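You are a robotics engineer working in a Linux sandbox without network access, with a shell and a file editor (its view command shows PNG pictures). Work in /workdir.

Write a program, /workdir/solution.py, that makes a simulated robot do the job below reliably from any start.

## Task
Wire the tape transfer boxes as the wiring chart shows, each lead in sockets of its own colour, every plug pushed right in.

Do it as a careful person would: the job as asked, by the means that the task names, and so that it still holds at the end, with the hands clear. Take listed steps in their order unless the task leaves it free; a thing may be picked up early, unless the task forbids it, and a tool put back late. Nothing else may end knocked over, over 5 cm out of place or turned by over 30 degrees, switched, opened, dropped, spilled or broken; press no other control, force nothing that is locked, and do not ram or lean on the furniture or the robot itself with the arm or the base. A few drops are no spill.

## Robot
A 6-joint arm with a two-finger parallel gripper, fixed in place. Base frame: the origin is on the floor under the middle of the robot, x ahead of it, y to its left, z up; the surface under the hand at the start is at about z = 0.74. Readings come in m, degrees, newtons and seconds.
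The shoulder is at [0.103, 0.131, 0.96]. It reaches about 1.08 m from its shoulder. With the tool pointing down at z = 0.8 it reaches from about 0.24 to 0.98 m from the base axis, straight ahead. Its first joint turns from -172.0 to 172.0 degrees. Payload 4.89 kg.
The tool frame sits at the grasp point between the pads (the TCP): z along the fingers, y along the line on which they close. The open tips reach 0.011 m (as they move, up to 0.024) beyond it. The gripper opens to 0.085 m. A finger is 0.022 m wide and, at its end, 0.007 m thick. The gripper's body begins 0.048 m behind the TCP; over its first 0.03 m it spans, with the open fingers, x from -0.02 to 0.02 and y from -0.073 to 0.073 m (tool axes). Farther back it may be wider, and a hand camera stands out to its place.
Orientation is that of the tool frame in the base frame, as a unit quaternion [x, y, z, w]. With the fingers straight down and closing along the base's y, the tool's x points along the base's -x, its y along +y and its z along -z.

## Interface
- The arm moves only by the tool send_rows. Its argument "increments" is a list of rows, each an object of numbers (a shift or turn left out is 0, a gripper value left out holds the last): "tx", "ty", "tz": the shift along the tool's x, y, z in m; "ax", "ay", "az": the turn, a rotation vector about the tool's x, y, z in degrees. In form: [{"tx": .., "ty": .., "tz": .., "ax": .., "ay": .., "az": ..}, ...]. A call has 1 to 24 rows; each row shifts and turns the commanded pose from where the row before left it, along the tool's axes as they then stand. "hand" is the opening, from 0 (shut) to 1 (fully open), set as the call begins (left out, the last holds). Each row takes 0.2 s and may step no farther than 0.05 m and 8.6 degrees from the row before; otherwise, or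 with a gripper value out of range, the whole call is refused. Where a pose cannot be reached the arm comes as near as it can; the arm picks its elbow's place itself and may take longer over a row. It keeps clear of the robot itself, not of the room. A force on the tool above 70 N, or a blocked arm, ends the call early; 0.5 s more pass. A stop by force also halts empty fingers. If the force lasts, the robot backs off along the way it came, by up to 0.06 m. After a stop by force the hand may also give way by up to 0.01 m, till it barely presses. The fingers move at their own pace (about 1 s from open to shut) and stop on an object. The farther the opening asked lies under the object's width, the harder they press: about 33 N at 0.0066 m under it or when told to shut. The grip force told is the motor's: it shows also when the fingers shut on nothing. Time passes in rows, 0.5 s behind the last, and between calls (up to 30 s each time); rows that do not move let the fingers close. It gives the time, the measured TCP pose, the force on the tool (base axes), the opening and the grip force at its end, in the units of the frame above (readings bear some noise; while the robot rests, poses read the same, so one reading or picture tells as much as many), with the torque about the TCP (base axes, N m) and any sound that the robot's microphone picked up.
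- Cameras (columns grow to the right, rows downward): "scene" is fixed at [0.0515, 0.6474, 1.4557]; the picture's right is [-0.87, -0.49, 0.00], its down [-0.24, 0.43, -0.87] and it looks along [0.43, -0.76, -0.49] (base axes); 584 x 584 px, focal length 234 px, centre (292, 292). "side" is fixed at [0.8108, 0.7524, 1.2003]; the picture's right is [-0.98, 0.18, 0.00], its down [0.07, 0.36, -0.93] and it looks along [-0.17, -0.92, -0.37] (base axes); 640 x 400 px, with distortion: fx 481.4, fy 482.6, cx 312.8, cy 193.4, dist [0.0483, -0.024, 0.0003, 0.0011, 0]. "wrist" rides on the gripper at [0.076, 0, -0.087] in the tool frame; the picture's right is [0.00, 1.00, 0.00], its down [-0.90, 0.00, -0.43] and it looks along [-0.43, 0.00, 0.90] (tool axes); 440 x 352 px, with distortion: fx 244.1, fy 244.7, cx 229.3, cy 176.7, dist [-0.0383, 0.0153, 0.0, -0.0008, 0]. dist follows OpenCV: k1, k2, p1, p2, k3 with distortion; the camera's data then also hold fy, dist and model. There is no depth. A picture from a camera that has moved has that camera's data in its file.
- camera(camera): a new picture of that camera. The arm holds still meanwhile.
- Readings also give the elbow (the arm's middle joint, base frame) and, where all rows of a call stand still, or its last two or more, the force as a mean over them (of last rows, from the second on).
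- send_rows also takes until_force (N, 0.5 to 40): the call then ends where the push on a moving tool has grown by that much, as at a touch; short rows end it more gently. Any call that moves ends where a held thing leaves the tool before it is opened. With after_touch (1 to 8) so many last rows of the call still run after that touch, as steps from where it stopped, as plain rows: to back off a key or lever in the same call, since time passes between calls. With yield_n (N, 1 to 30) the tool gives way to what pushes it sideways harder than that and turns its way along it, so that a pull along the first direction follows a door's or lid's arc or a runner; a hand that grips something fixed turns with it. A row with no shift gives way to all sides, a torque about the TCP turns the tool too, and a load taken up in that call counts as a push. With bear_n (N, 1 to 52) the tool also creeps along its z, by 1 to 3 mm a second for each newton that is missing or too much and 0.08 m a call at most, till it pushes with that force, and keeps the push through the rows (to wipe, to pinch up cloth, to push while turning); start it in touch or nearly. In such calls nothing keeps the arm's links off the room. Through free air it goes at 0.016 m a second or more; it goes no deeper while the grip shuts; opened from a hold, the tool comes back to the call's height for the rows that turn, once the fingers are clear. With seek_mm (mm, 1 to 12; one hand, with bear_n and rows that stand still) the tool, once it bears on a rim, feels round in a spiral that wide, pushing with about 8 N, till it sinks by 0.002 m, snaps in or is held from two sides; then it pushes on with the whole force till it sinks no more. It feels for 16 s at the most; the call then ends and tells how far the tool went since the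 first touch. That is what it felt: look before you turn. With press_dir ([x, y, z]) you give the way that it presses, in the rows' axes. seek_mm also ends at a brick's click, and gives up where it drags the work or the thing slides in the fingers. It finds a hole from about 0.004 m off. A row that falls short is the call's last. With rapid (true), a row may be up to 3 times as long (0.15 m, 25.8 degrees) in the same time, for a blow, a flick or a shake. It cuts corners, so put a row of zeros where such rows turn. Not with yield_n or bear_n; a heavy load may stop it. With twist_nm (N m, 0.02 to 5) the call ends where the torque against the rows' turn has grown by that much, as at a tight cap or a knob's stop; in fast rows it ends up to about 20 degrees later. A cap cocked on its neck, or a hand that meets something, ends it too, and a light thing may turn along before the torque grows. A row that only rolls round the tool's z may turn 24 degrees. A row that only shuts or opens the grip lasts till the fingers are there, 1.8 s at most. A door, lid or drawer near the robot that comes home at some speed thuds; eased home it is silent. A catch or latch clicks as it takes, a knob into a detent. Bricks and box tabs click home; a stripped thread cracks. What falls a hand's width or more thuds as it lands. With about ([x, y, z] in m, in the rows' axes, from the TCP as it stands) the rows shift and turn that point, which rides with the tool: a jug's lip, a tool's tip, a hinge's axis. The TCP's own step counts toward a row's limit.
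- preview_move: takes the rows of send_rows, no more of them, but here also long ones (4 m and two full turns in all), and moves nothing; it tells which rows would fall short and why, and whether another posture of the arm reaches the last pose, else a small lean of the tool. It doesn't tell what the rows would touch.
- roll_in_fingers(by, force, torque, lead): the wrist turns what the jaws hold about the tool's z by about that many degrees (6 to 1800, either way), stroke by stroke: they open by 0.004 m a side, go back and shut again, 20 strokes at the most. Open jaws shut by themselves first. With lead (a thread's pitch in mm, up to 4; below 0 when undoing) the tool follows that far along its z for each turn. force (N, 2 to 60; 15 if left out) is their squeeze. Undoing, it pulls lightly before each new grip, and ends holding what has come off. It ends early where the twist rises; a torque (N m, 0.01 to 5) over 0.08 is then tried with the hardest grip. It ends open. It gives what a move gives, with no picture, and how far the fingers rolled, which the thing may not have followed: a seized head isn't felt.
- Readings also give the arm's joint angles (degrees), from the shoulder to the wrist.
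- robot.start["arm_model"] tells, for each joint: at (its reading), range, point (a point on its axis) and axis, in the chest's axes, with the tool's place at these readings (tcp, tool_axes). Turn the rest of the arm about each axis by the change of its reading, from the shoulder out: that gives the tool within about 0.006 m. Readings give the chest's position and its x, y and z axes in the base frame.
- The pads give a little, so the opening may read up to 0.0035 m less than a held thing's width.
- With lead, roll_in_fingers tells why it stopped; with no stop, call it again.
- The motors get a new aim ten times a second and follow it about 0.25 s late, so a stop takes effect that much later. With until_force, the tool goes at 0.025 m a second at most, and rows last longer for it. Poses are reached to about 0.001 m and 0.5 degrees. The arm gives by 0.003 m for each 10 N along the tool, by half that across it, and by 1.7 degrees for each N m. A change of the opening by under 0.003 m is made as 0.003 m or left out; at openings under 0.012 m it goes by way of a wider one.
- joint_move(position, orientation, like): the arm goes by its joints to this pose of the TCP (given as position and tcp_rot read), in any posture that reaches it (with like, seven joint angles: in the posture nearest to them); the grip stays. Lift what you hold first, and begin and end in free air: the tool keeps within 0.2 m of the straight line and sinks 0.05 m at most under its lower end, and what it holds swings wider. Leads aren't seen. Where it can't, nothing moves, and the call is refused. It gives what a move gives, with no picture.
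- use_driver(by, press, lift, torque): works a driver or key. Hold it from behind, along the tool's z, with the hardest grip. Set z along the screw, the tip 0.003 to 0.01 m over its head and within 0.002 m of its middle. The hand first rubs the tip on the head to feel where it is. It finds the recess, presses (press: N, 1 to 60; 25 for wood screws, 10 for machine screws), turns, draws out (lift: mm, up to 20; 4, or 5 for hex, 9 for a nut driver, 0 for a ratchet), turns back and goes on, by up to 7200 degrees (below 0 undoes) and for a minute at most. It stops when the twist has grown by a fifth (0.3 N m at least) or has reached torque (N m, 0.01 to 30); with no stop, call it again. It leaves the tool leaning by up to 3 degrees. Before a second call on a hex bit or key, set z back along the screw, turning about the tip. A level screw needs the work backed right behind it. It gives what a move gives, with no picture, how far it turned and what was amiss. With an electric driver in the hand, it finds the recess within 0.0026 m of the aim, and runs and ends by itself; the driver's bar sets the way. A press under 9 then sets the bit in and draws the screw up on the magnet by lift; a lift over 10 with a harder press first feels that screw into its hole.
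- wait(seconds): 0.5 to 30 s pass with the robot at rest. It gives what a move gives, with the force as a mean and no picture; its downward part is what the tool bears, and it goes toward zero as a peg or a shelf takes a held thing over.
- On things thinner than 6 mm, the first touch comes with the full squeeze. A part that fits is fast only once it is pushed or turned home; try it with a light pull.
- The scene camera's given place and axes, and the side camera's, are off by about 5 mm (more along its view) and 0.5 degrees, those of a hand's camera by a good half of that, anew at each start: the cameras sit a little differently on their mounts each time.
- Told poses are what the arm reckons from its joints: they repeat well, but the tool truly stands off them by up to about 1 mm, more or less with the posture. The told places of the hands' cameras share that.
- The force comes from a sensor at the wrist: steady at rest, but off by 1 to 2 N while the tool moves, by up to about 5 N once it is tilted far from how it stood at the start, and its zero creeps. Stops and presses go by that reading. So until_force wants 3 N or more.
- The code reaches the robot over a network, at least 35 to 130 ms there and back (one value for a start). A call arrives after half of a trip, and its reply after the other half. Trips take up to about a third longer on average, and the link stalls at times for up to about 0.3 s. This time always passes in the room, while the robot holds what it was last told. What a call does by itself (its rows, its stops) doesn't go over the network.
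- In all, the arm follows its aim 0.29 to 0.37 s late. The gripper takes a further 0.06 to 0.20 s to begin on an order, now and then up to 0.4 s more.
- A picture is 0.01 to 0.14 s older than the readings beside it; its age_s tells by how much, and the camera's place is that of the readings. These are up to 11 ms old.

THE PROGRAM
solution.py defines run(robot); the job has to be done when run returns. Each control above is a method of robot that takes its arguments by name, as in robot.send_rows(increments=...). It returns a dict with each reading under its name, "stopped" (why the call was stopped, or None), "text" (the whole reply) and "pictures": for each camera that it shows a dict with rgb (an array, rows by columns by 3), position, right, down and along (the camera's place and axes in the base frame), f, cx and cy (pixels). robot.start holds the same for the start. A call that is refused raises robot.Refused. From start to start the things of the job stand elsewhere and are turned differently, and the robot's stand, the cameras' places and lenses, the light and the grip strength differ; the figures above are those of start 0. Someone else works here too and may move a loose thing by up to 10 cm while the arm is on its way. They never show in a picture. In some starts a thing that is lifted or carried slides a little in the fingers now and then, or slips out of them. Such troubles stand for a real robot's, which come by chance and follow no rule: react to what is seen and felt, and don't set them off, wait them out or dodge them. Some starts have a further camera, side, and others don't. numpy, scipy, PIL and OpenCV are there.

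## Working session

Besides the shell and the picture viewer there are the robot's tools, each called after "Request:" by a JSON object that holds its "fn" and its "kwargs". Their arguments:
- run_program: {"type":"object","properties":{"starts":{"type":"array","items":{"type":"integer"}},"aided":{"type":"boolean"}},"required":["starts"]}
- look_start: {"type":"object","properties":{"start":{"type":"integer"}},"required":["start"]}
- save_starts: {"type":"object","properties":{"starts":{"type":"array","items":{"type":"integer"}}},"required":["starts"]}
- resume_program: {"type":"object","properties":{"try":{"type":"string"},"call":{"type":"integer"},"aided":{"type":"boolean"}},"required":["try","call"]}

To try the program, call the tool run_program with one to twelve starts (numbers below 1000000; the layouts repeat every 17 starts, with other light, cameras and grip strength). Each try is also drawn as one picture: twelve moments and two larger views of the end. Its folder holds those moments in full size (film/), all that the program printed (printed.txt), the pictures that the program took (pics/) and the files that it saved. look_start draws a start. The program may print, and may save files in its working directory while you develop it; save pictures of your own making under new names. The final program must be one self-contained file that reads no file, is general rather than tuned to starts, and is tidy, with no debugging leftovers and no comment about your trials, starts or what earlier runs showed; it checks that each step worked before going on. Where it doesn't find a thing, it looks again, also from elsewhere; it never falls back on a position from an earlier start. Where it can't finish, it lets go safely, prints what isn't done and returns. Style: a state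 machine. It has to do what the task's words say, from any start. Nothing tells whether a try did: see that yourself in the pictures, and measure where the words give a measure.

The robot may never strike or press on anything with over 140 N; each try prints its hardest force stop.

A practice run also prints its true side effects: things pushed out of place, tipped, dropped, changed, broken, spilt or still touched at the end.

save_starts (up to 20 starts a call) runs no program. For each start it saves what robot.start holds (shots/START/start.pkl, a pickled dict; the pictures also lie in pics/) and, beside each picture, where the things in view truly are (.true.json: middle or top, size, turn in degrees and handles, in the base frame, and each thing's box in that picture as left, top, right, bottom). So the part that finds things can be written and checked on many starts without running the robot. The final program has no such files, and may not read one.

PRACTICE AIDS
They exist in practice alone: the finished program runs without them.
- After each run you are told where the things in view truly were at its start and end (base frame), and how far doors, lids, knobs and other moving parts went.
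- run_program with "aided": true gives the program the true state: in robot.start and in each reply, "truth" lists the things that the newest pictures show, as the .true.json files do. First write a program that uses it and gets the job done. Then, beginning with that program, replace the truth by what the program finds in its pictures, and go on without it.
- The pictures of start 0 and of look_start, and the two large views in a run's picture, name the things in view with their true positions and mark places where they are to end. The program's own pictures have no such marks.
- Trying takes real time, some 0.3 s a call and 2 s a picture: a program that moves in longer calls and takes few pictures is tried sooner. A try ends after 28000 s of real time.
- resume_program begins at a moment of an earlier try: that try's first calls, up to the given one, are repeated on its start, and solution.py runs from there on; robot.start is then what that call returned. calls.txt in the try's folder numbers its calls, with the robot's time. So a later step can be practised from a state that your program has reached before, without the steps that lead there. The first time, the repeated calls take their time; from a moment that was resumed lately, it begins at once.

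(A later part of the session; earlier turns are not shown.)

```bash
cd /workdir && cat build.sh && wc -l src/*.py dev/*.py && cat src/00_head.py src/10_arm.py
```

```text
#!/bin/bash
cd /workdir; cat src/*.py dev/rec.py $1 > solution.py; python -m py_compile solution.py && rm -rf __pycache__
   69 src/00_head.py
  194 src/10_arm.py
  110 src/20_bench.py
   44 src/30_chart.py
  262 src/40_leads.py
  132 src/50_plan.py
  216 src/60_job.py
   18 dev/e1.py
   25 dev/geo.py
   10 dev/hv.py
   44 dev/kin.py
   52 dev/lib.py
   48 dev/loc.py
   24 dev/m1.py
   15 dev/mont.py
   60 dev/mot.py
   34 dev/rec.py
   30 dev/resume.py
    5 dev/sv.py
   19 dev/t1.py
   24 dev/t2.py
   11 dev/t3.py
   19 dev/t_cal.py
 1465 total
"""Wire the tape transfer boxes as the wiring chart shows.

All planning is done in the bench frame: x into the boxes (0 on their fronts),
y to the left along them, z up from the bench top. Lengths are in metres and
angles in degrees.
"""
import collections
import functools
import itertools
from dataclasses import dataclass

import cv2
import numpy as np
from scipy.optimize import least_squares
from scipy.spatial.distance import cdist
from scipy.spatial.transform import Rotation, Slerp

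AHEAD, LEFT, UP = np.eye(3)
YELLOW, WHITE, RED = COLOURS = ("yellow", "white", "red")

# The row of boxes: sockets from left to right, and their places along the row.
BENCH_TOP = 0.74
BENCH_FRONT, BENCH_LEFT, BENCH_RIGHT = -0.35, 0.52, -0.385
BOX_HEIGHT, SCREEN_HEIGHT, SCREEN_FROM = 0.095, 0.17, -0.205
CHART_X = 0.135
SOCKET_Z = 0.040
SOCKET_COLOURS = (YELLOW, WHITE, RED, YELLOW, YELLOW, WHITE, RED, WHITE, RED,
                  YELLOW, WHITE, RED, YELLOW, WHITE, YELLOW, WHITE)
SOCKET_Y = np.array([471, 427, 383, 299, 255, 193, 149, 105, 61,
                     0, -44, -88, -132, -176, -256, -300]) / 1000

# A lead. Places on a plug are measured from the middle of its body towards its pin.
PLUG_TIP, PLUG_TAIL, PLUG_RADIUS = 0.0285, -0.0215, 0.006
PIN_DEPTH = 0.012
CORD_LENGTH = 0.416
STRIDE = 0.006

# The hand, in the tool frame.
MAX_OPENING, READY_OPENING = 0.085, 0.024
GRIP_AT = np.array([0.0, 0.0, 0.0215])      # where the middle of a held plug is
GRIP_TILT = 15.0
CAMERA_AT = np.array([0.076, 0.0, -0.087])
CAMERA_PITCH = 25.5


def unit(v):
    return v / np.maximum(np.linalg.norm(v, axis=-1, keepdims=True), 1e-12)


def heading(yaw):
    return np.array([np.cos(np.radians(yaw)), np.sin(np.radians(yaw)), 0.0])


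def yaw_of(v):
    return float(np.degrees(np.arctan2(v[1], v[0])))


def wrap(angle):
    return (angle + 180.0) % 360.0 - 180.0


def turn(axis, angle):
    return cv2.Rodrigues(np.asarray(axis, float) * np.radians(angle))[0]


def tool_axes(yaw, tilt=0.0, roll=0.0):
    """The hand faces `yaw`, leans back by `tilt` and to its right by `roll`."""
    down = np.diag([-1.0, 1.0, -1.0])
    return turn(UP, yaw) @ turn(AHEAD, roll) @ turn(LEFT, -tilt) @ down


# ---------------------------------------------------------------- arm and camera

class Kinematics:
    """Tells which poses (base frame) the arm reaches."""

    def __init__(self, start):
        model = start["arm_model"]
        axes, origin = np.array(start["chest axes"]).T, np.array(start["chest position"])
        self.home, self.limits = np.radians(model["at"]), np.radians(model["range"])
        self.points = np.array(model["point"]) @ axes.T + origin
        self.axes = np.array(model["axis"]) @ axes.T
        self.tcp = axes @ model["tcp"] + origin
        self.tool = axes @ np.array(model["tool_axes"]).T

    def forward(self, joints):
        rot, shift, axes, points = np.eye(3), np.zeros(3), [], []
        for axis, point, angle in zip(self.axes, self.points, joints - self.home):
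            axes.append(rot @ axis)
            points.append(rot @ point + shift)
            step = cv2.Rodrigues(axis * angle)[0]
            shift, rot = shift + rot @ (point - step @ point), rot @ step
        return rot @ self.tcp + shift, rot @ self.tool, np.array(axes), np.array(points)

    def elbow_bend(self, position, rot):
        """The elbow's bend at this pose, or 0 if the pose is out of reach."""
        joints = self.home.copy()
        for _ in range(30):
            tcp, tool, axes, points = self.forward(joints)
            error = np.r_[position - tcp, 0.3 * cv2.Rodrigues(rot @ tool.T)[0].ravel()]
            if np.linalg.norm(error) < 3e-4:
                return float(np.degrees(joints[3]))
            jac = np.r_[np.cross(axes, tcp - points).T, 0.3 * axes.T]
            step = jac.T @ np.linalg.solve(jac @ jac.T + 1e-4 * np.eye(6), error)
            joints = np.clip(joints + step * min(1.0, 0.4 / np.abs(step).max()), *self.limits.T)
        return 0.0


def hand_fits(position, rot):
    """Whether the hand at this pose keeps off the boxes and the things right of the leads."""
    corners = [(0.011, 0.019, 0.024), (0.011, 0.026, -0.014), (0.014, 0.044, -0.028), (0.02, 0.06, -0.048),
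               (0.02, 0.06, -0.078), (0.038, 0.02, -0.08), (0.045, 0.03, -0.15)]
    points = [(a * x, b * y, z) for x, y, z in corners for a in (-1, 1) for b in (-1, 1)]
    x, y, z = (position + np.array(points + [CAMERA_AT + (0.02, b * 0.03, 0) for b in (-1, 1)]) @ rot.T).T
    return not np.any((x > -0.003) & (z < np.where(y < SCREEN_FROM, SCREEN_HEIGHT, BOX_HEIGHT))
                      | (y < BENCH_RIGHT) & (z < 0.05))


class View:
    """A wrist picture, freed of distortion, with its camera's pose in the bench frame."""

    def __init__(self, picture):
        self.lens = np.array([[picture["f"], 0, picture["cx"]],
                              [0, picture.get("fy", picture["f"]), picture["cy"]], [0, 0, 1]], float)
        raw = np.ascontiguousarray(picture["rgb"])
        maps = cv2.initUndistortRectifyMap(self.lens, np.array(picture.get("dist", np.zeros(5)), float),
                                           None, self.lens, raw.shape[1::-1], cv2.CV_32FC1)
        self.rgb = cv2.remap(raw, *maps, cv2.INTER_LANCZOS4, borderMode=cv2.BORDER_REPLICATE)
        u, _, vt = np.linalg.svd(np.array([picture[k] for k in ("right", "down", "along")], float))
        self.rot = self.told_rot = u @ vt
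        self.centre = self.told_centre = np.array(picture["position"], float)

    def place(self, axes, origin, mount):
        """Express the pose in the frame (axes, origin), with the mount's error taken out."""
        self.rot = cv2.Rodrigues(mount[:3])[0] @ self.told_rot @ axes
        self.centre = axes.T @ (self.told_centre + mount[3:] @ self.told_rot - origin)
        return self

    def project(self, points):
        local = (np.asarray(points) - self.centre) @ (self.lens @ self.rot).T
        return local[..., :2] / np.maximum(local[..., 2:], 1e-3)

    def on_plane(self, pixels, axis, level):
        """Where the pixels' rays meet the plane on which coordinate `axis` is `level`."""
        rays = np.insert(np.asarray(pixels, float), 2, 1.0, axis=-1) @ np.linalg.inv(self.lens).T @ self.rot
        return self.centre + rays * ((level - self.centre[axis]) / rays[..., axis, None])

    def clear(self, pixels):
        """Which pixels lie in the picture and are not hidden by the hand."""
        u, v = np.moveaxis(pixels, -1, 0)
        height, width = self.rgb.shape[:2]
        x, y = np.abs(u - self.lens[0, 2]) / self.lens[0, 0], (v - self.lens[1, 2]) / self.lens[1, 1]
        hidden = (y > 0.05) & (x > 0.06) & (x < 0.23 + 0.7 * (y - 0.05)) | (y > 0.3)
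        return (u > 1) & (v > 1) & (u < width - 2) & (v < height - 2) & ~hidden

    def resample(self, points, image=None):
        """The picture, or a map made from it, as seen at a grid of points."""
        return cv2.remap(self.rgb if image is None else image, self.project(points).astype(np.float32), None,
                         cv2.INTER_CUBIC, borderMode=cv2.BORDER_REPLICATE)


class Arm:
    """Moves the tool in the bench frame and keeps track of the commanded pose."""

    def __init__(self, robot):
        self.robot, self.reply = robot, robot.start
        self.kinematics = Kinematics(robot.start)
        self.axes, self.origin = np.eye(3), np.array([0.0, 0.0, BENCH_TOP])
        self.mount = np.zeros(6)
        self.sync()

    @property
    def position(self):
        return self.axes.T @ (np.array(self.reply["position"]) - self.origin)

    @property
    def rot(self):
        return self.axes.T @ Rotation.from_quat(self.reply["tcp_rot"]).as_matrix()

    @property
    def force(self):
        return self.axes.T @ np.array(self.reply.get("mean force", self.reply["contact_force"]))

    @property
    def opening(self):
        return self.reply["opening"]

    def sync(self):
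        self.aim, self.aim_rot = self.position, self.rot

    def set_frame(self, axes, origin):
        self.aim = axes.T @ (self.axes @ self.aim + self.origin - origin)
        self.aim_rot = axes.T @ self.axes @ self.aim_rot
        self.axes, self.origin = axes, origin

    def bend(self, position, rot):
        return self.kinematics.elbow_bend(self.axes @ position + self.origin, self.axes @ rot)

    def rows_to(self, position, rot, step, swing):
        """Rows of a straight move from the commanded pose, which they advance."""
        twist = Rotation.from_matrix(self.aim_rot.T @ rot).as_rotvec(degrees=True)
        count = int(np.ceil(max(np.linalg.norm(position - self.aim) / step, np.linalg.norm(twist) / swing, 1e-9)))
        rows = []
        for i in range(count):
            axes = self.aim_rot @ Rotation.from_rotvec(twist * i / count, degrees=True).as_matrix()
            values = np.r_[axes.T @ (position - self.aim), twist] / count
            rows.append(dict(zip(("tx", "ty", "tz", "ax", "ay", "az"), map(float, values))))
        self.aim, self.aim_rot = np.array(position, float), rot
        return rows

    def send(self, rows, opening=None, **options):
        """Run the rows; True if nothing stopped them."""
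        if opening is not None:
            options["hand"] = float(np.clip(opening / MAX_OPENING, 0, 1))
        for first in range(0, len(rows), 24):
            self.reply = self.robot.send_rows(increments=rows[first:first + 24], **options)
            if self.reply["stopped"]:
                self.sync()
                return False
        return True

    def move(self, *poses, step=0.045, swing=8.0, rest=0, **options):
        """Go through the poses, each a position or a pair (position, axes)."""
        rows = []
        for pose in poses:
            position, rot = pose if isinstance(pose, tuple) else (pose, self.aim_rot)
            rows += self.rows_to(position, rot, step, swing)
        return self.send(rows + [{}] * rest, **options)

    def travel(self, position, rot, **options):
        """Go to a pose above the cords, and round the boxes where they are in the way."""
        between = Slerp([0, 1], Rotation.from_matrix([self.aim_rot, rot]))
        if all(hand_fits(self.aim + t * (position - self.aim), between(t).as_matrix()) for t in np.linspace(0.1, 0.9, 9)):
            return self.move((position, rot), **options)
        start, end = (np.array([min(p[0], -0.08), p[1], max(p[2], 0.11)]) for p in (self.aim, position))
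        return self.move(start, (end, rot), position, **options)

    def view(self, picture=None):
        picture = picture or self.robot.camera(camera="wrist")["pictures"]["wrist"]
        return View(picture).place(self.axes, self.origin, self.mount)

    def reaches(self, position, rot):
        return self.bend(position, rot) > 22

    def viewpoint(self, target, distance, yaw, pitch, slant):
        rot = turn(AHEAD, slant) @ tool_axes(yaw, pitch - CAMERA_PITCH)
        return target - distance * (rot @ turn(LEFT, -CAMERA_PITCH) @ UP) - rot @ CAMERA_AT, rot

    def look_at(self, target, distance, yaw, pitch, slants=(0,)):
        """Views of `target`, from `pitch` behind the vertical and each of `slants` to the right of it.

        Where that is out of reach, they slant further to the robot's side.
        """
        outward = np.sign(target[1] + (self.axes.T @ self.origin)[1])
        for extra in range(0, 55, 5):
            poses = [self.viewpoint(np.array(target), distance, yaw, pitch, slant + outward * extra) for slant in slants]
            if all(self.reaches(*pose) for pose in poses):
                break
        views = []
        for pose in poses:
            self.travel(*pose, rest=1, opening=READY_OPENING)
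            views.append(self.view())
        return views
```

```bash
cd /workdir && cat src/20_bench.py src/30_chart.py
```

```text
# ---------------------------------------------------------------- the boxes

def colour_strength(rgb):
    """How strongly each pixel shows each of the three colours."""
    r, g, b = rgb.astype(np.float32).transpose(2, 0, 1)
    low, high = np.minimum(np.minimum(r, g), b), np.maximum(np.maximum(r, g), b)
    return {YELLOW: np.minimum(r, g) - b,
            RED: r - np.maximum(g, b) - np.maximum(g - b, 0),
            WHITE: low - 0.5 * (high - low)}


def round_spots(view):
    """Small round spots of colour, placed at the sockets' height: (points, colours)."""
    points, colours = [], []
    for colour, strength in colour_strength(view.rgb).items():
        spot = cv2.GaussianBlur(strength, (0, 0), 2.2) - cv2.GaussianBlur(strength, (0, 0), 5)
        smooth = cv2.GaussianBlur(strength, (0, 0), 3)
        xx, yy, xy = (cv2.Sobel(smooth, -1, *order) for order in ((2, 0), (0, 2), (1, 1)))
        peak = (spot == cv2.dilate(spot, np.ones((9, 9)))) & (spot > (12 if colour == WHITE else 4))
        pixels = np.argwhere(peak & (xx * yy - xy * xy > 0.13 * (xx + yy) ** 2))[:, ::-1]
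        if len(pixels):
            points += list(view.on_plane(pixels, 2, SOCKET_Z)[:, :2])
            colours += [colour] * len(pixels)
    return np.array(points).reshape(-1, 2), np.array(colours)


def match_socket_row(view):
    """Find the row of sockets in a view: (sockets matched, origin, yaw), or None if in doubt."""
    points, colours = round_spots(view)
    wanted = np.array(SOCKET_COLOURS)
    same = wanted[:, None] == colours[None]
    fits = []
    for i, j in itertools.permutations(range(len(points)), 2):
        if colours[i] == WHITE or not 0.06 < np.linalg.norm(points[i] - points[j]) < 0.35:
            continue
        left = unit(points[i] - points[j])
        ahead = np.array([left[1], -left[0]])
        across, along = (points - points[i]) @ ahead, (points - points[i]) @ left
        near = np.abs(across) < 0.008
        if near.sum() < 4 or ahead @ (points[i] - view.centre[:2]) < 0:
            continue
        for k in np.flatnonzero(same[:, i]):
            miss = np.hypot(along[near] - (SOCKET_Y - SOCKET_Y[k])[:, None], across[near])
            miss = np.where(same[:, near], miss, 1.0).min(1)
            fits.append((np.maximum(0, 1 - (miss / 0.01) ** 2).sum(), points[i] - left * SOCKET_Y[k], yaw_of(ahead)))
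    if not fits:
        return None
    score, origin, yaw = max(fits, key=lambda fit: fit[0])
    rival = max((s for s, o, y in fits if np.linalg.norm(o - origin) > 0.03 or abs(wrap(y - yaw)) > 10), default=0)
    return (score, origin, yaw) if score > max(6.5, rival + 2) else None


def upright_grid(x, ys, zs):
    """Points on a plane parallel to the box fronts: a row for each z, a column for each y."""
    y, z = np.meshgrid(ys, zs)
    return np.stack([np.full_like(y, x), y, z], -1)


def see_socket(view, place, reach):
    """The pixel of the socket's hole within `reach` of `place`, or None."""
    cell, radius = 0.0004, 17
    if not view.clear(view.project(place + 0.012 * np.array([LEFT, -LEFT, UP, -UP]))).all():
        return None
    half = radius + round(reach / cell)
    steps = np.arange(-half, half + 1) * cell
    patch = view.resample(upright_grid(place[0], place[1] + steps, place[2] + steps))[..., 0].astype(np.float32)
    distance = np.hypot(*np.mgrid[-radius:radius + 1, -radius:radius + 1]).astype(np.float32)
    disc = distance <= radius
    ring = np.clip((distance - 4) / 5, 0, 1)
    ring = (ring - ring[disc].mean()) * disc
    inner = np.s_[radius:-radius, radius:-radius]
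    contrast = cv2.filter2D(patch, -1, ring / np.linalg.norm(ring))[inner]
    total, squares = (cv2.filter2D(p, -1, disc.astype(np.float32))[inner] for p in (patch, patch * patch))
    likeness = contrast / np.sqrt(squares - total ** 2 / disc.sum() + 25 * disc.sum())
    row, col = np.unravel_index(np.argmax(contrast * likeness * (likeness > 0)), contrast.shape)
    if likeness[row, col] < 0.7 or not (0 < row < len(contrast) - 1 and 0 < col < len(contrast) - 1):
        return None
    shift = [at + 0.5 * (a - c) / min(a - 2 * b + c, -1e-6) - (half - radius) for at, (a, b, c) in
             ((col, contrast[row, col - 1:col + 2]), (row, contrast[row - 1:row + 2, col]))]
    return view.project(place + cell * np.array([0.0, *shift]))


def survey_sockets(arm, views, sockets):
    """Fit the bench frame, the camera's mounting error and the sockets' places to the views.

    Sets the first two in `arm`; returns the places and how often each socket was seen.
    """
    seen = [(view, k, see_socket(view, sockets[k], 0.008)) for view in views for k in range(len(sockets))
            if np.linalg.norm(sockets[k] - view.centre) < 0.33]
    seen = [entry for entry in seen if entry[2] is not None]

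    def unpack(p):
        places = np.c_[p[26:], SOCKET_Y + p[10:26], np.full(len(sockets), SOCKET_Z)]
        return arm.axes @ turn(UP, np.degrees(p[3])), arm.origin + p[:3], p[4:10], places

    def errors(p):
        axes, origin, mount, places = unpack(p)
        for view in views:
            view.place(axes, origin, mount)
        misses = [(view.project(places[k]) - pixel) / 0.4 for view, k, pixel in seen]
        return np.r_[np.ravel(misses), p[:4] / 0.03, p[4:7] / 0.006, p[7:10] / 0.003, p[10:] / 0.002]

    fit = least_squares(errors, np.r_[np.zeros(4), arm.mount, np.zeros(2 * len(sockets))],
                        loss="soft_l1", x_scale=0.002).x
    miss = np.linalg.norm(errors(fit)[:2 * len(seen)].reshape(-1, 2), axis=1)
    axes, origin, arm.mount, places = unpack(fit)
    arm.set_frame(axes, origin)
    return places, np.bincount(np.array([k for _, k, _ in seen], int)[miss < 4], minlength=len(sockets))


# ---------------------------------------------------------------- the wiring chart

def shifted(image, columns):
    out = np.zeros_like(image)
    out[:, :image.shape[1] - columns] = image[:, columns:]
    return out


def read_chart(view):
    """The pairs of sockets that the chart joins, or None if it can't be read.

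    The chart draws the socket row to scale, and a line that drops from each socket's dot,
    runs across and rises to its partner. It is read at a pixel to the millimetre.
    """
    chart = view.resample(upright_grid(CHART_X, np.arange(0.55, -0.35, -0.001), np.arange(0.36, 0.08, -0.001)))
    dot = cv2.getStructuringElement(cv2.MORPH_ELLIPSE, (7, 7))
    dots = {}
    for colour, strength in colour_strength(chart).items():
        solid = cv2.morphologyEx(strength, cv2.MORPH_OPEN, dot)
        dots[colour] = np.sqrt(np.maximum(cv2.GaussianBlur(solid, (0, 0), 3) - cv2.GaussianBlur(solid, (0, 0), 8), 0))
    best = (0.0, None, None)
    for scale in np.arange(520, 800, 2):
        offsets = np.round((SOCKET_Y[0] - SOCKET_Y) * scale).astype(int)
        fit = sum(shifted(dots[colour], offset) for colour, offset in zip(SOCKET_COLOURS, offsets))[:-110]
        row, first = np.unravel_index(np.argmax(fit), fit.shape)
        if fit[row, first] > best[0] and first + offsets[-1] < fit.shape[1]:
            best = (fit[row, first], row, first + offsets)
    _, row, columns = best
    if row is None or sum(dots[colour][row, at] > 2 for colour, at in zip(SOCKET_COLOURS, columns)) < 14:
        return None

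    blue = cv2.GaussianBlur(chart[..., 2].astype(np.float32), (0, 0), 0.7)
    paper = cv2.morphologyEx(blue, cv2.MORPH_CLOSE, np.ones((15, 15)))
    darkness = cv2.dilate(1 - blue / (paper + 1), np.ones((7, 7)))[row + 22:]
    for ink in (darkness > level for level in (0.16, 0.11, 0.22, 0.08)):
        depths = [int(np.argmin(ink[:, at])) - 6 for at in columns]
        pairs = [(i, j) for i, j in itertools.combinations(range(len(columns)), 2)
                 if SOCKET_COLOURS[i] == SOCKET_COLOURS[j] and min(depths[i], depths[j]) >= 0
                 and abs(depths[i] - depths[j]) <= 4 and ink[(depths[i] + depths[j]) // 2, columns[i]:columns[j]].all()]
        if sorted(k for pair in pairs for k in pair) == list(range(len(columns))):
            return pairs
    return None
```

```bash
cd /workdir && cat src/40_leads.py
```

```text
# ---------------------------------------------------------------- plugs and cords

@dataclass(eq=False)
class Plug:
    colour: str
    centre: np.ndarray          # the middle of its body
    axis: np.ndarray            # towards its pin
    score: float = 1.0
    socket: int = None

    def at(self, along):
        return self.centre + np.multiply.outer(along, self.axis)

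    @property
    def yaw(self):
        return yaw_of(self.axis)

    @property
    def pitch(self):
        return float(np.degrees(np.arcsin(self.axis[2])))

    def same_as(self, other):
        return (self.colour == other.colour and np.linalg.norm(self.centre - other.centre) < 0.008
                and self.axis @ other.axis > 0.95)


@dataclass(eq=False)
class Lead:
    plugs: tuple
    cord: np.ndarray            # points from the first plug to the second
    cost: float = 0.0           # how badly the pictures bear it out

    @property
    def colour(self):
        return self.plugs[0].colour


class Tints:
    """How much of each lead colour a view shows over the bench top, from 0 to about 1."""

    def __init__(self, view):
        def greyness(rgb):
            return (0.7 * rgb[..., 0] + 0.3 * rgb[..., 2] + 20) / (rgb[..., 1] + 20)

        self.view = view
        pixels = np.mgrid[:view.rgb.shape[0], :view.rgb.shape[1]][::-1].transpose(1, 2, 0)
        x, y, _ = view.on_plane(pixels, 2, 0.0).transpose(2, 0, 1)
        self.valid = (view.clear(pixels) & (x < 0.002)).astype(np.float32)
        top = np.median(view.rgb[(self.valid > 0) & (y < BENCH_LEFT)], axis=0).astype(np.float32)
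        scale = view.lens[0, 0] / view.centre[2]
        ground = np.maximum(cv2.medianBlur(view.rgb, int(0.055 * scale) | 1),
                            cv2.morphologyEx(view.rgb, cv2.MORPH_OPEN, np.ones((int(0.028 * scale) | 1,) * 2)))
        rgb, ground = view.rgb.astype(np.float32), ground.astype(np.float32)
        r, g, b = ((rgb - ground) / top).transpose(2, 0, 1)
        bright = np.maximum(np.minimum(r + b - g, 1.3 * b), 0)
        yellow = np.maximum(g - b, 0) / 0.65
        red = np.maximum(r - g - 0.35 * np.abs(g - b) - 0.3 * bright, 0) / 0.7
        plain = np.clip(2 - cv2.dilate(np.maximum(red, yellow), np.ones((5, 5))) / 0.2, 0, 1)
        grey = np.clip(cv2.GaussianBlur(greyness(rgb) - greyness(ground), (0, 0), 0.6), 0, 0.12)
        white = (bright * np.clip(2 - red / 0.2, 0, 1) + 5 * grey * plain) / np.clip(2 * (255 / top.mean() - 1), 0.35, 0.9)
        self.maps = {YELLOW: np.minimum(yellow, 1.1), RED: np.minimum(red, 1.1), WHITE: np.minimum(white, 1.1)}

    def sample(self, points, image):
        return cv2.remap(image, self.view.project(points).astype(np.float32), None, cv2.INTER_LINEAR)


class Volume:
    """The space over the bench top, with the colour that several views agree on at each place."""

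    CORNER = np.array([-0.45, -0.48, 0.002])
    CELL = np.array([0.0015, 0.0015, 0.004])
    SHAPE = (300, 760, 15)

    def __init__(self, tints):
        total = np.zeros((self.SHAPE[2], *self.SHAPE[:2], 4), np.float32)
        for tint in tints:
            view = tint.view
            layers = np.dstack([np.minimum(tint.maps[colour] / 0.7, 1) for colour in COLOURS] + [tint.valid])
            layers[..., :3] *= layers[..., 3:]
            first, last = np.clip((view.centre[1] + np.array([-0.4, 0.4]) - self.CORNER[1]) / self.CELL[1],
                                  0, self.SHAPE[1]).astype(int)
            for level in range(self.SHAPE[2]):
                corner = self.CORNER + self.CELL * (0, first, level) - view.centre
                warp = view.lens @ view.rot @ np.c_[LEFT * self.CELL, AHEAD * self.CELL, corner]
                total[level, :, first:last] += cv2.warpPerspective(
                    layers, warp, (last - first, self.SHAPE[0]), flags=cv2.INTER_LINEAR | cv2.WARP_INVERSE_MAP)
        self.seen = total[..., 3] > 0.5
        self.seen[:, -4:] = True
        total[:, -4:] = 0
        self.tint = {colour: total[..., k] / np.maximum(total[..., 3], 1) for k, colour in enumerate(COLOURS)}

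    def index(self, points):
        cells = np.clip(np.rint((points - self.CORNER) / self.CELL).astype(int), 0, np.array(self.SHAPE) - 1)
        return cells[..., 2], cells[..., 0], cells[..., 1]

    def lumps(self, colour):
        """Places that are about as thick as a plug and of this colour, the thickest first."""
        thick = np.array([cv2.blur(level, (7, 7)) - 0.5 * cv2.blur(level, (21, 21)) for level in self.tint[colour]])
        best = thick.max(0)
        rows, columns = np.nonzero((best == cv2.dilate(best, np.ones((9, 9)))) & (best > 0.3))
        places = self.CORNER + self.CELL * np.c_[rows, columns, thick[:, rows, columns].argmax(0)]
        return places[np.argsort(-best[rows, columns])]


@functools.cache
def plug_outline(colour):
    """Places (along, across) on and round a plug, and how much of its colour each should show."""
    along, across = np.mgrid[-36:36.1:0.25, -16:16.1:0.25]
    radius = np.interp(along, [-21.6, -21.5, -13.1, -13, 13, 13.1, 16.5, 16.6, 28.5, 28.6],
                       [2, 2.75, 4, 6, 6, 4.5, 4.5, 1.6, 1.6, 0])
    shade = (np.abs(across) < radius) * np.where(along > 13, 0.45 * (colour == WHITE), 1.0)
    chosen = np.s_[40:-40:8, 24:-24:8]
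    return along[chosen].ravel() / 1000, across[chosen].ravel() / 1000, cv2.GaussianBlur(shade, (0, 0), 4)[chosen].ravel()


def plug_samples(tint, image, poses):
    """What a view shows on and round plugs at these poses (x, y, z, yaw, pitch)."""
    along, across, _ = plug_outline(WHITE)
    yaw, pitch = np.radians(poses[:, 3:].T)
    axes = np.c_[np.cos(yaw) * np.cos(pitch), np.sin(yaw) * np.cos(pitch), np.sin(pitch)]
    sideways = unit(np.cross(axes, poses[:, :3] - tint.view.centre))
    return tint.sample(poses[:, None, :3] + along[:, None] * axes[:, None] + across[:, None] * sideways[:, None], image)


def fit_plug(tints, colour, place, yaws):
    """The plug that best matches the views near `place` and one of `yaws`, or None if they don't show the place."""
    shown = [tint for tint in tints if tint.sample(place + 0.009 * np.array([[AHEAD, -AHEAD, LEFT, -LEFT]]),
                                                   tint.valid).min() > 0.99]
    tints = sorted(shown, key=lambda tint: np.linalg.norm(tint.view.centre - place))[:3]
    if not tints:
        return None
    if len(tints) == 1:
        place = tints[0].view.on_plane(tints[0].view.project(place), 2, PLUG_RADIUS)
    outline = plug_outline(colour)[2]
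    poses = np.array([[*(place + s * heading(yaw)), yaw, 0] for yaw in yaws for s in np.arange(-0.012, 0.013, 0.004)])
    pose = poses[np.argmax(sum(plug_samples(tint, tint.maps[colour], poses) @ (outline - outline.mean()) for tint in tints))]
    steps = np.diag([0.0005, 0.0005, 0.0008, 1.5, 2.0])
    for _ in range(10):
        resting = (pose[2] - PLUG_RADIUS) / 0.012, pose[4] / 20
        slopes, misses, scores = [steps[[2, 4]] / [[0.012], [20]]], [resting], []
        for tint in tints:
            seen = plug_samples(tint, tint.maps[colour], np.r_[[pose], pose + steps, pose - steps])
            valid = plug_samples(tint, tint.valid, pose[None])[0] > 0.99
            (gain, floor), *_ = np.linalg.lstsq(np.c_[outline, np.ones(len(outline))][valid], seen[0, valid], rcond=None)
            gain = max(gain, 0.3)
            miss = (seen[0] - floor) / gain - outline
            weight = valid / np.hypot(0.3, miss)
            slopes.append(((seen[1:6] - seen[6:]) * weight / (2 * gain)).T)
            misses.append(miss * weight)
            scores.append((1 - np.mean(np.minimum(miss[valid] ** 2, 0.3)) / outline.var()) * min(1, gain / 0.5))
        change = np.linalg.lstsq(np.concatenate(slopes), -np.concatenate(misses), rcond=None)[0]
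        pose = pose + steps @ np.clip(1.3 * change, -5, 5)
        if np.abs(change).max() < 0.05:
            break
    return Plug(colour, pose[:3], turn(UP, pose[3]) @ turn(LEFT, -pose[4]) @ AHEAD, float(np.mean(scores)))


def follow_cord(volume, plug, length):
    """Follow the cord from a plug, by a beam search.

    For each stride it gives the candidates' (points, directions, costs, parents).
    """
    tint = volume.tint[plug.colour]
    bends, climbs = (grid.ravel() for grid in np.meshgrid(np.radians([-24, -15, -8, -3, 0, 3, 8, 15, 24]),
                                                          [0.0, -0.003, 0.003]))
    effort = 2.0 * bends ** 2 + 25 * np.abs(climbs)
    points, yaws, costs = plug.at(PLUG_TAIL)[None], np.radians([plug.yaw + 180]), np.zeros(1)
    strides = [(points, yaws, costs, [0])]
    while len(strides) * STRIDE < length:
        yaws = (yaws[:, None] + bends).ravel()
        parents = np.repeat(np.arange(len(points)), len(bends))
        points = points[parents] + np.c_[STRIDE * np.cos(yaws), STRIDE * np.sin(yaws), np.tile(climbs, len(points))]
        points[:, 2] = np.clip(points[:, 2], 0.002, 0.058)
        index = volume.index(points)
        costs = (costs[:, None] + effort).ravel() + 1 - np.where(volume.seen[index], tint[index], 0.6) + 2 * points[:, 2]
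        order = np.argsort(costs)
        cells = np.floor(np.c_[points / (0.004, 0.004, 0.005), yaws % (2 * np.pi) / 0.3][order]) @ (1, 1e3, 1e6, 1e8)
        keep = order[np.sort(np.unique(cells, return_index=True)[1])[:400]]
        points, yaws, costs = points[keep], yaws[keep], costs[keep]
        strides.append((points, yaws, costs, parents[keep]))
    return strides


def join_cords(first, second):
    """The best way in which two followed cords meet head on, at a lead's length: (cost, points)."""
    def path(strides, count, index):
        points = []
        for candidates, _, _, parents in strides[count::-1]:
            points.append(candidates[index])
            index = parents[index]
        return points

    half, best = round(CORD_LENGTH / 2 / STRIDE), (np.inf,)
    for n, m in ((half + k // 2, half + (k + 1) // 2) for k in range(-4, 5)):
        (p, a, c, _), (q, b, d, _) = first[n], second[m]
        gap = cdist(p / (0.004, 0.004, 0.012), q / (0.004, 0.004, 0.012))
        costs = c[:, None] + d + gap + 5 * (1 + np.cos(a[:, None] - b)) + (((n + m) * STRIDE - CORD_LENGTH) / 0.01) ** 2
        best = min(best, (costs.min(), n, m, *np.unravel_index(costs.argmin(), costs.shape)))
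    cost, n, m, i, j = best
    return float(cost), np.array(path(first, n, i)[::-1] + path(second, m, j))


def loose_plugs(tints, volume, colour, seated, count):
    """The plugs of a colour that lie about, with a few doubtful ones, the surest first."""
    def apart(place, plugs, distance):
        return all(np.linalg.norm(place - plug.centre) > distance for plug in plugs)

    def doubt(plug):
        return follow_cord(volume, plug, 0.06)[-1][2].min() - 10 * plug.score

    found, tries = [], 0
    for place in volume.lumps(colour):
        if tries < 3 * count + 8 and apart(place, seated, 0.02) and apart(place, found, 0.008):
            tries += 1
            plug = fit_plug(tints, colour, place, range(0, 360, 15))
            if plug and plug.score > 0.3 and apart(plug.centre, seated, 0.015):
                reverse = fit_plug(tints, colour, plug.centre, [plug.yaw + 180])
                found.append(min(plug, reverse or plug, key=doubt))
    plugs = []
    for plug in sorted(found, key=lambda plug: -plug.score):
        plugs += [plug] if apart(plug.centre, plugs, 0.0105) else []
    return plugs[:count + 2]


def pairings(plugs, spare):
    """All ways to pair up the plugs, leaving out `spare` loose ones."""
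    if not plugs:
        yield from ([[]] if spare == 0 else [])
        return
    first, rest = plugs[0], plugs[1:]
    if spare > 0 and first.socket is None:
        yield from pairings(rest, spare - 1)
    for other in rest:
        for tail in pairings([plug for plug in rest if plug is not other], spare):
            yield [(first, other)] + tail


def find_leads(tints, seated, earlier):
    """Find the loose plugs, and tell by the cords which plugs belong together.

    `earlier` are the leads as last seen: plugs that have not moved since keep their partners.
    """
    def kinship(a, b):
        owners = [next((lead for lead in earlier if any(map(plug.same_as, lead.plugs))), None) for plug in (a, b)]
        return 0 if None in owners else -8 if owners[0] is owners[1] else 8

    volume, leads = Volume(tints), []
    for colour in COLOURS:
        plugs = [plug for plug in seated if plug.colour == colour]
        count = SOCKET_COLOURS.count(colour)
        plugs += loose_plugs(tints, volume, colour, plugs, count - len(plugs)) if len(plugs) < count else []
        followed = {plug: follow_cord(volume, plug, CORD_LENGTH / 2 + 0.03) for plug in plugs}
        options = {}
        for a, b in itertools.combinations(plugs, 2):
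            cost, cord = join_cords(followed[a], followed[b])
            options[a, b] = (min(cost, 45) + kinship(a, b) - 30 * (a.score + b.score), Lead((a, b), cord, cost))
        choices = pairings(plugs, len(plugs) - min(count, len(plugs) // 2 * 2))
        best = min(choices, key=lambda pairs: sum(options[pair][0] for pair in pairs), default=[])
        leads += [options[pair][1] for pair in best]
    return leads
```

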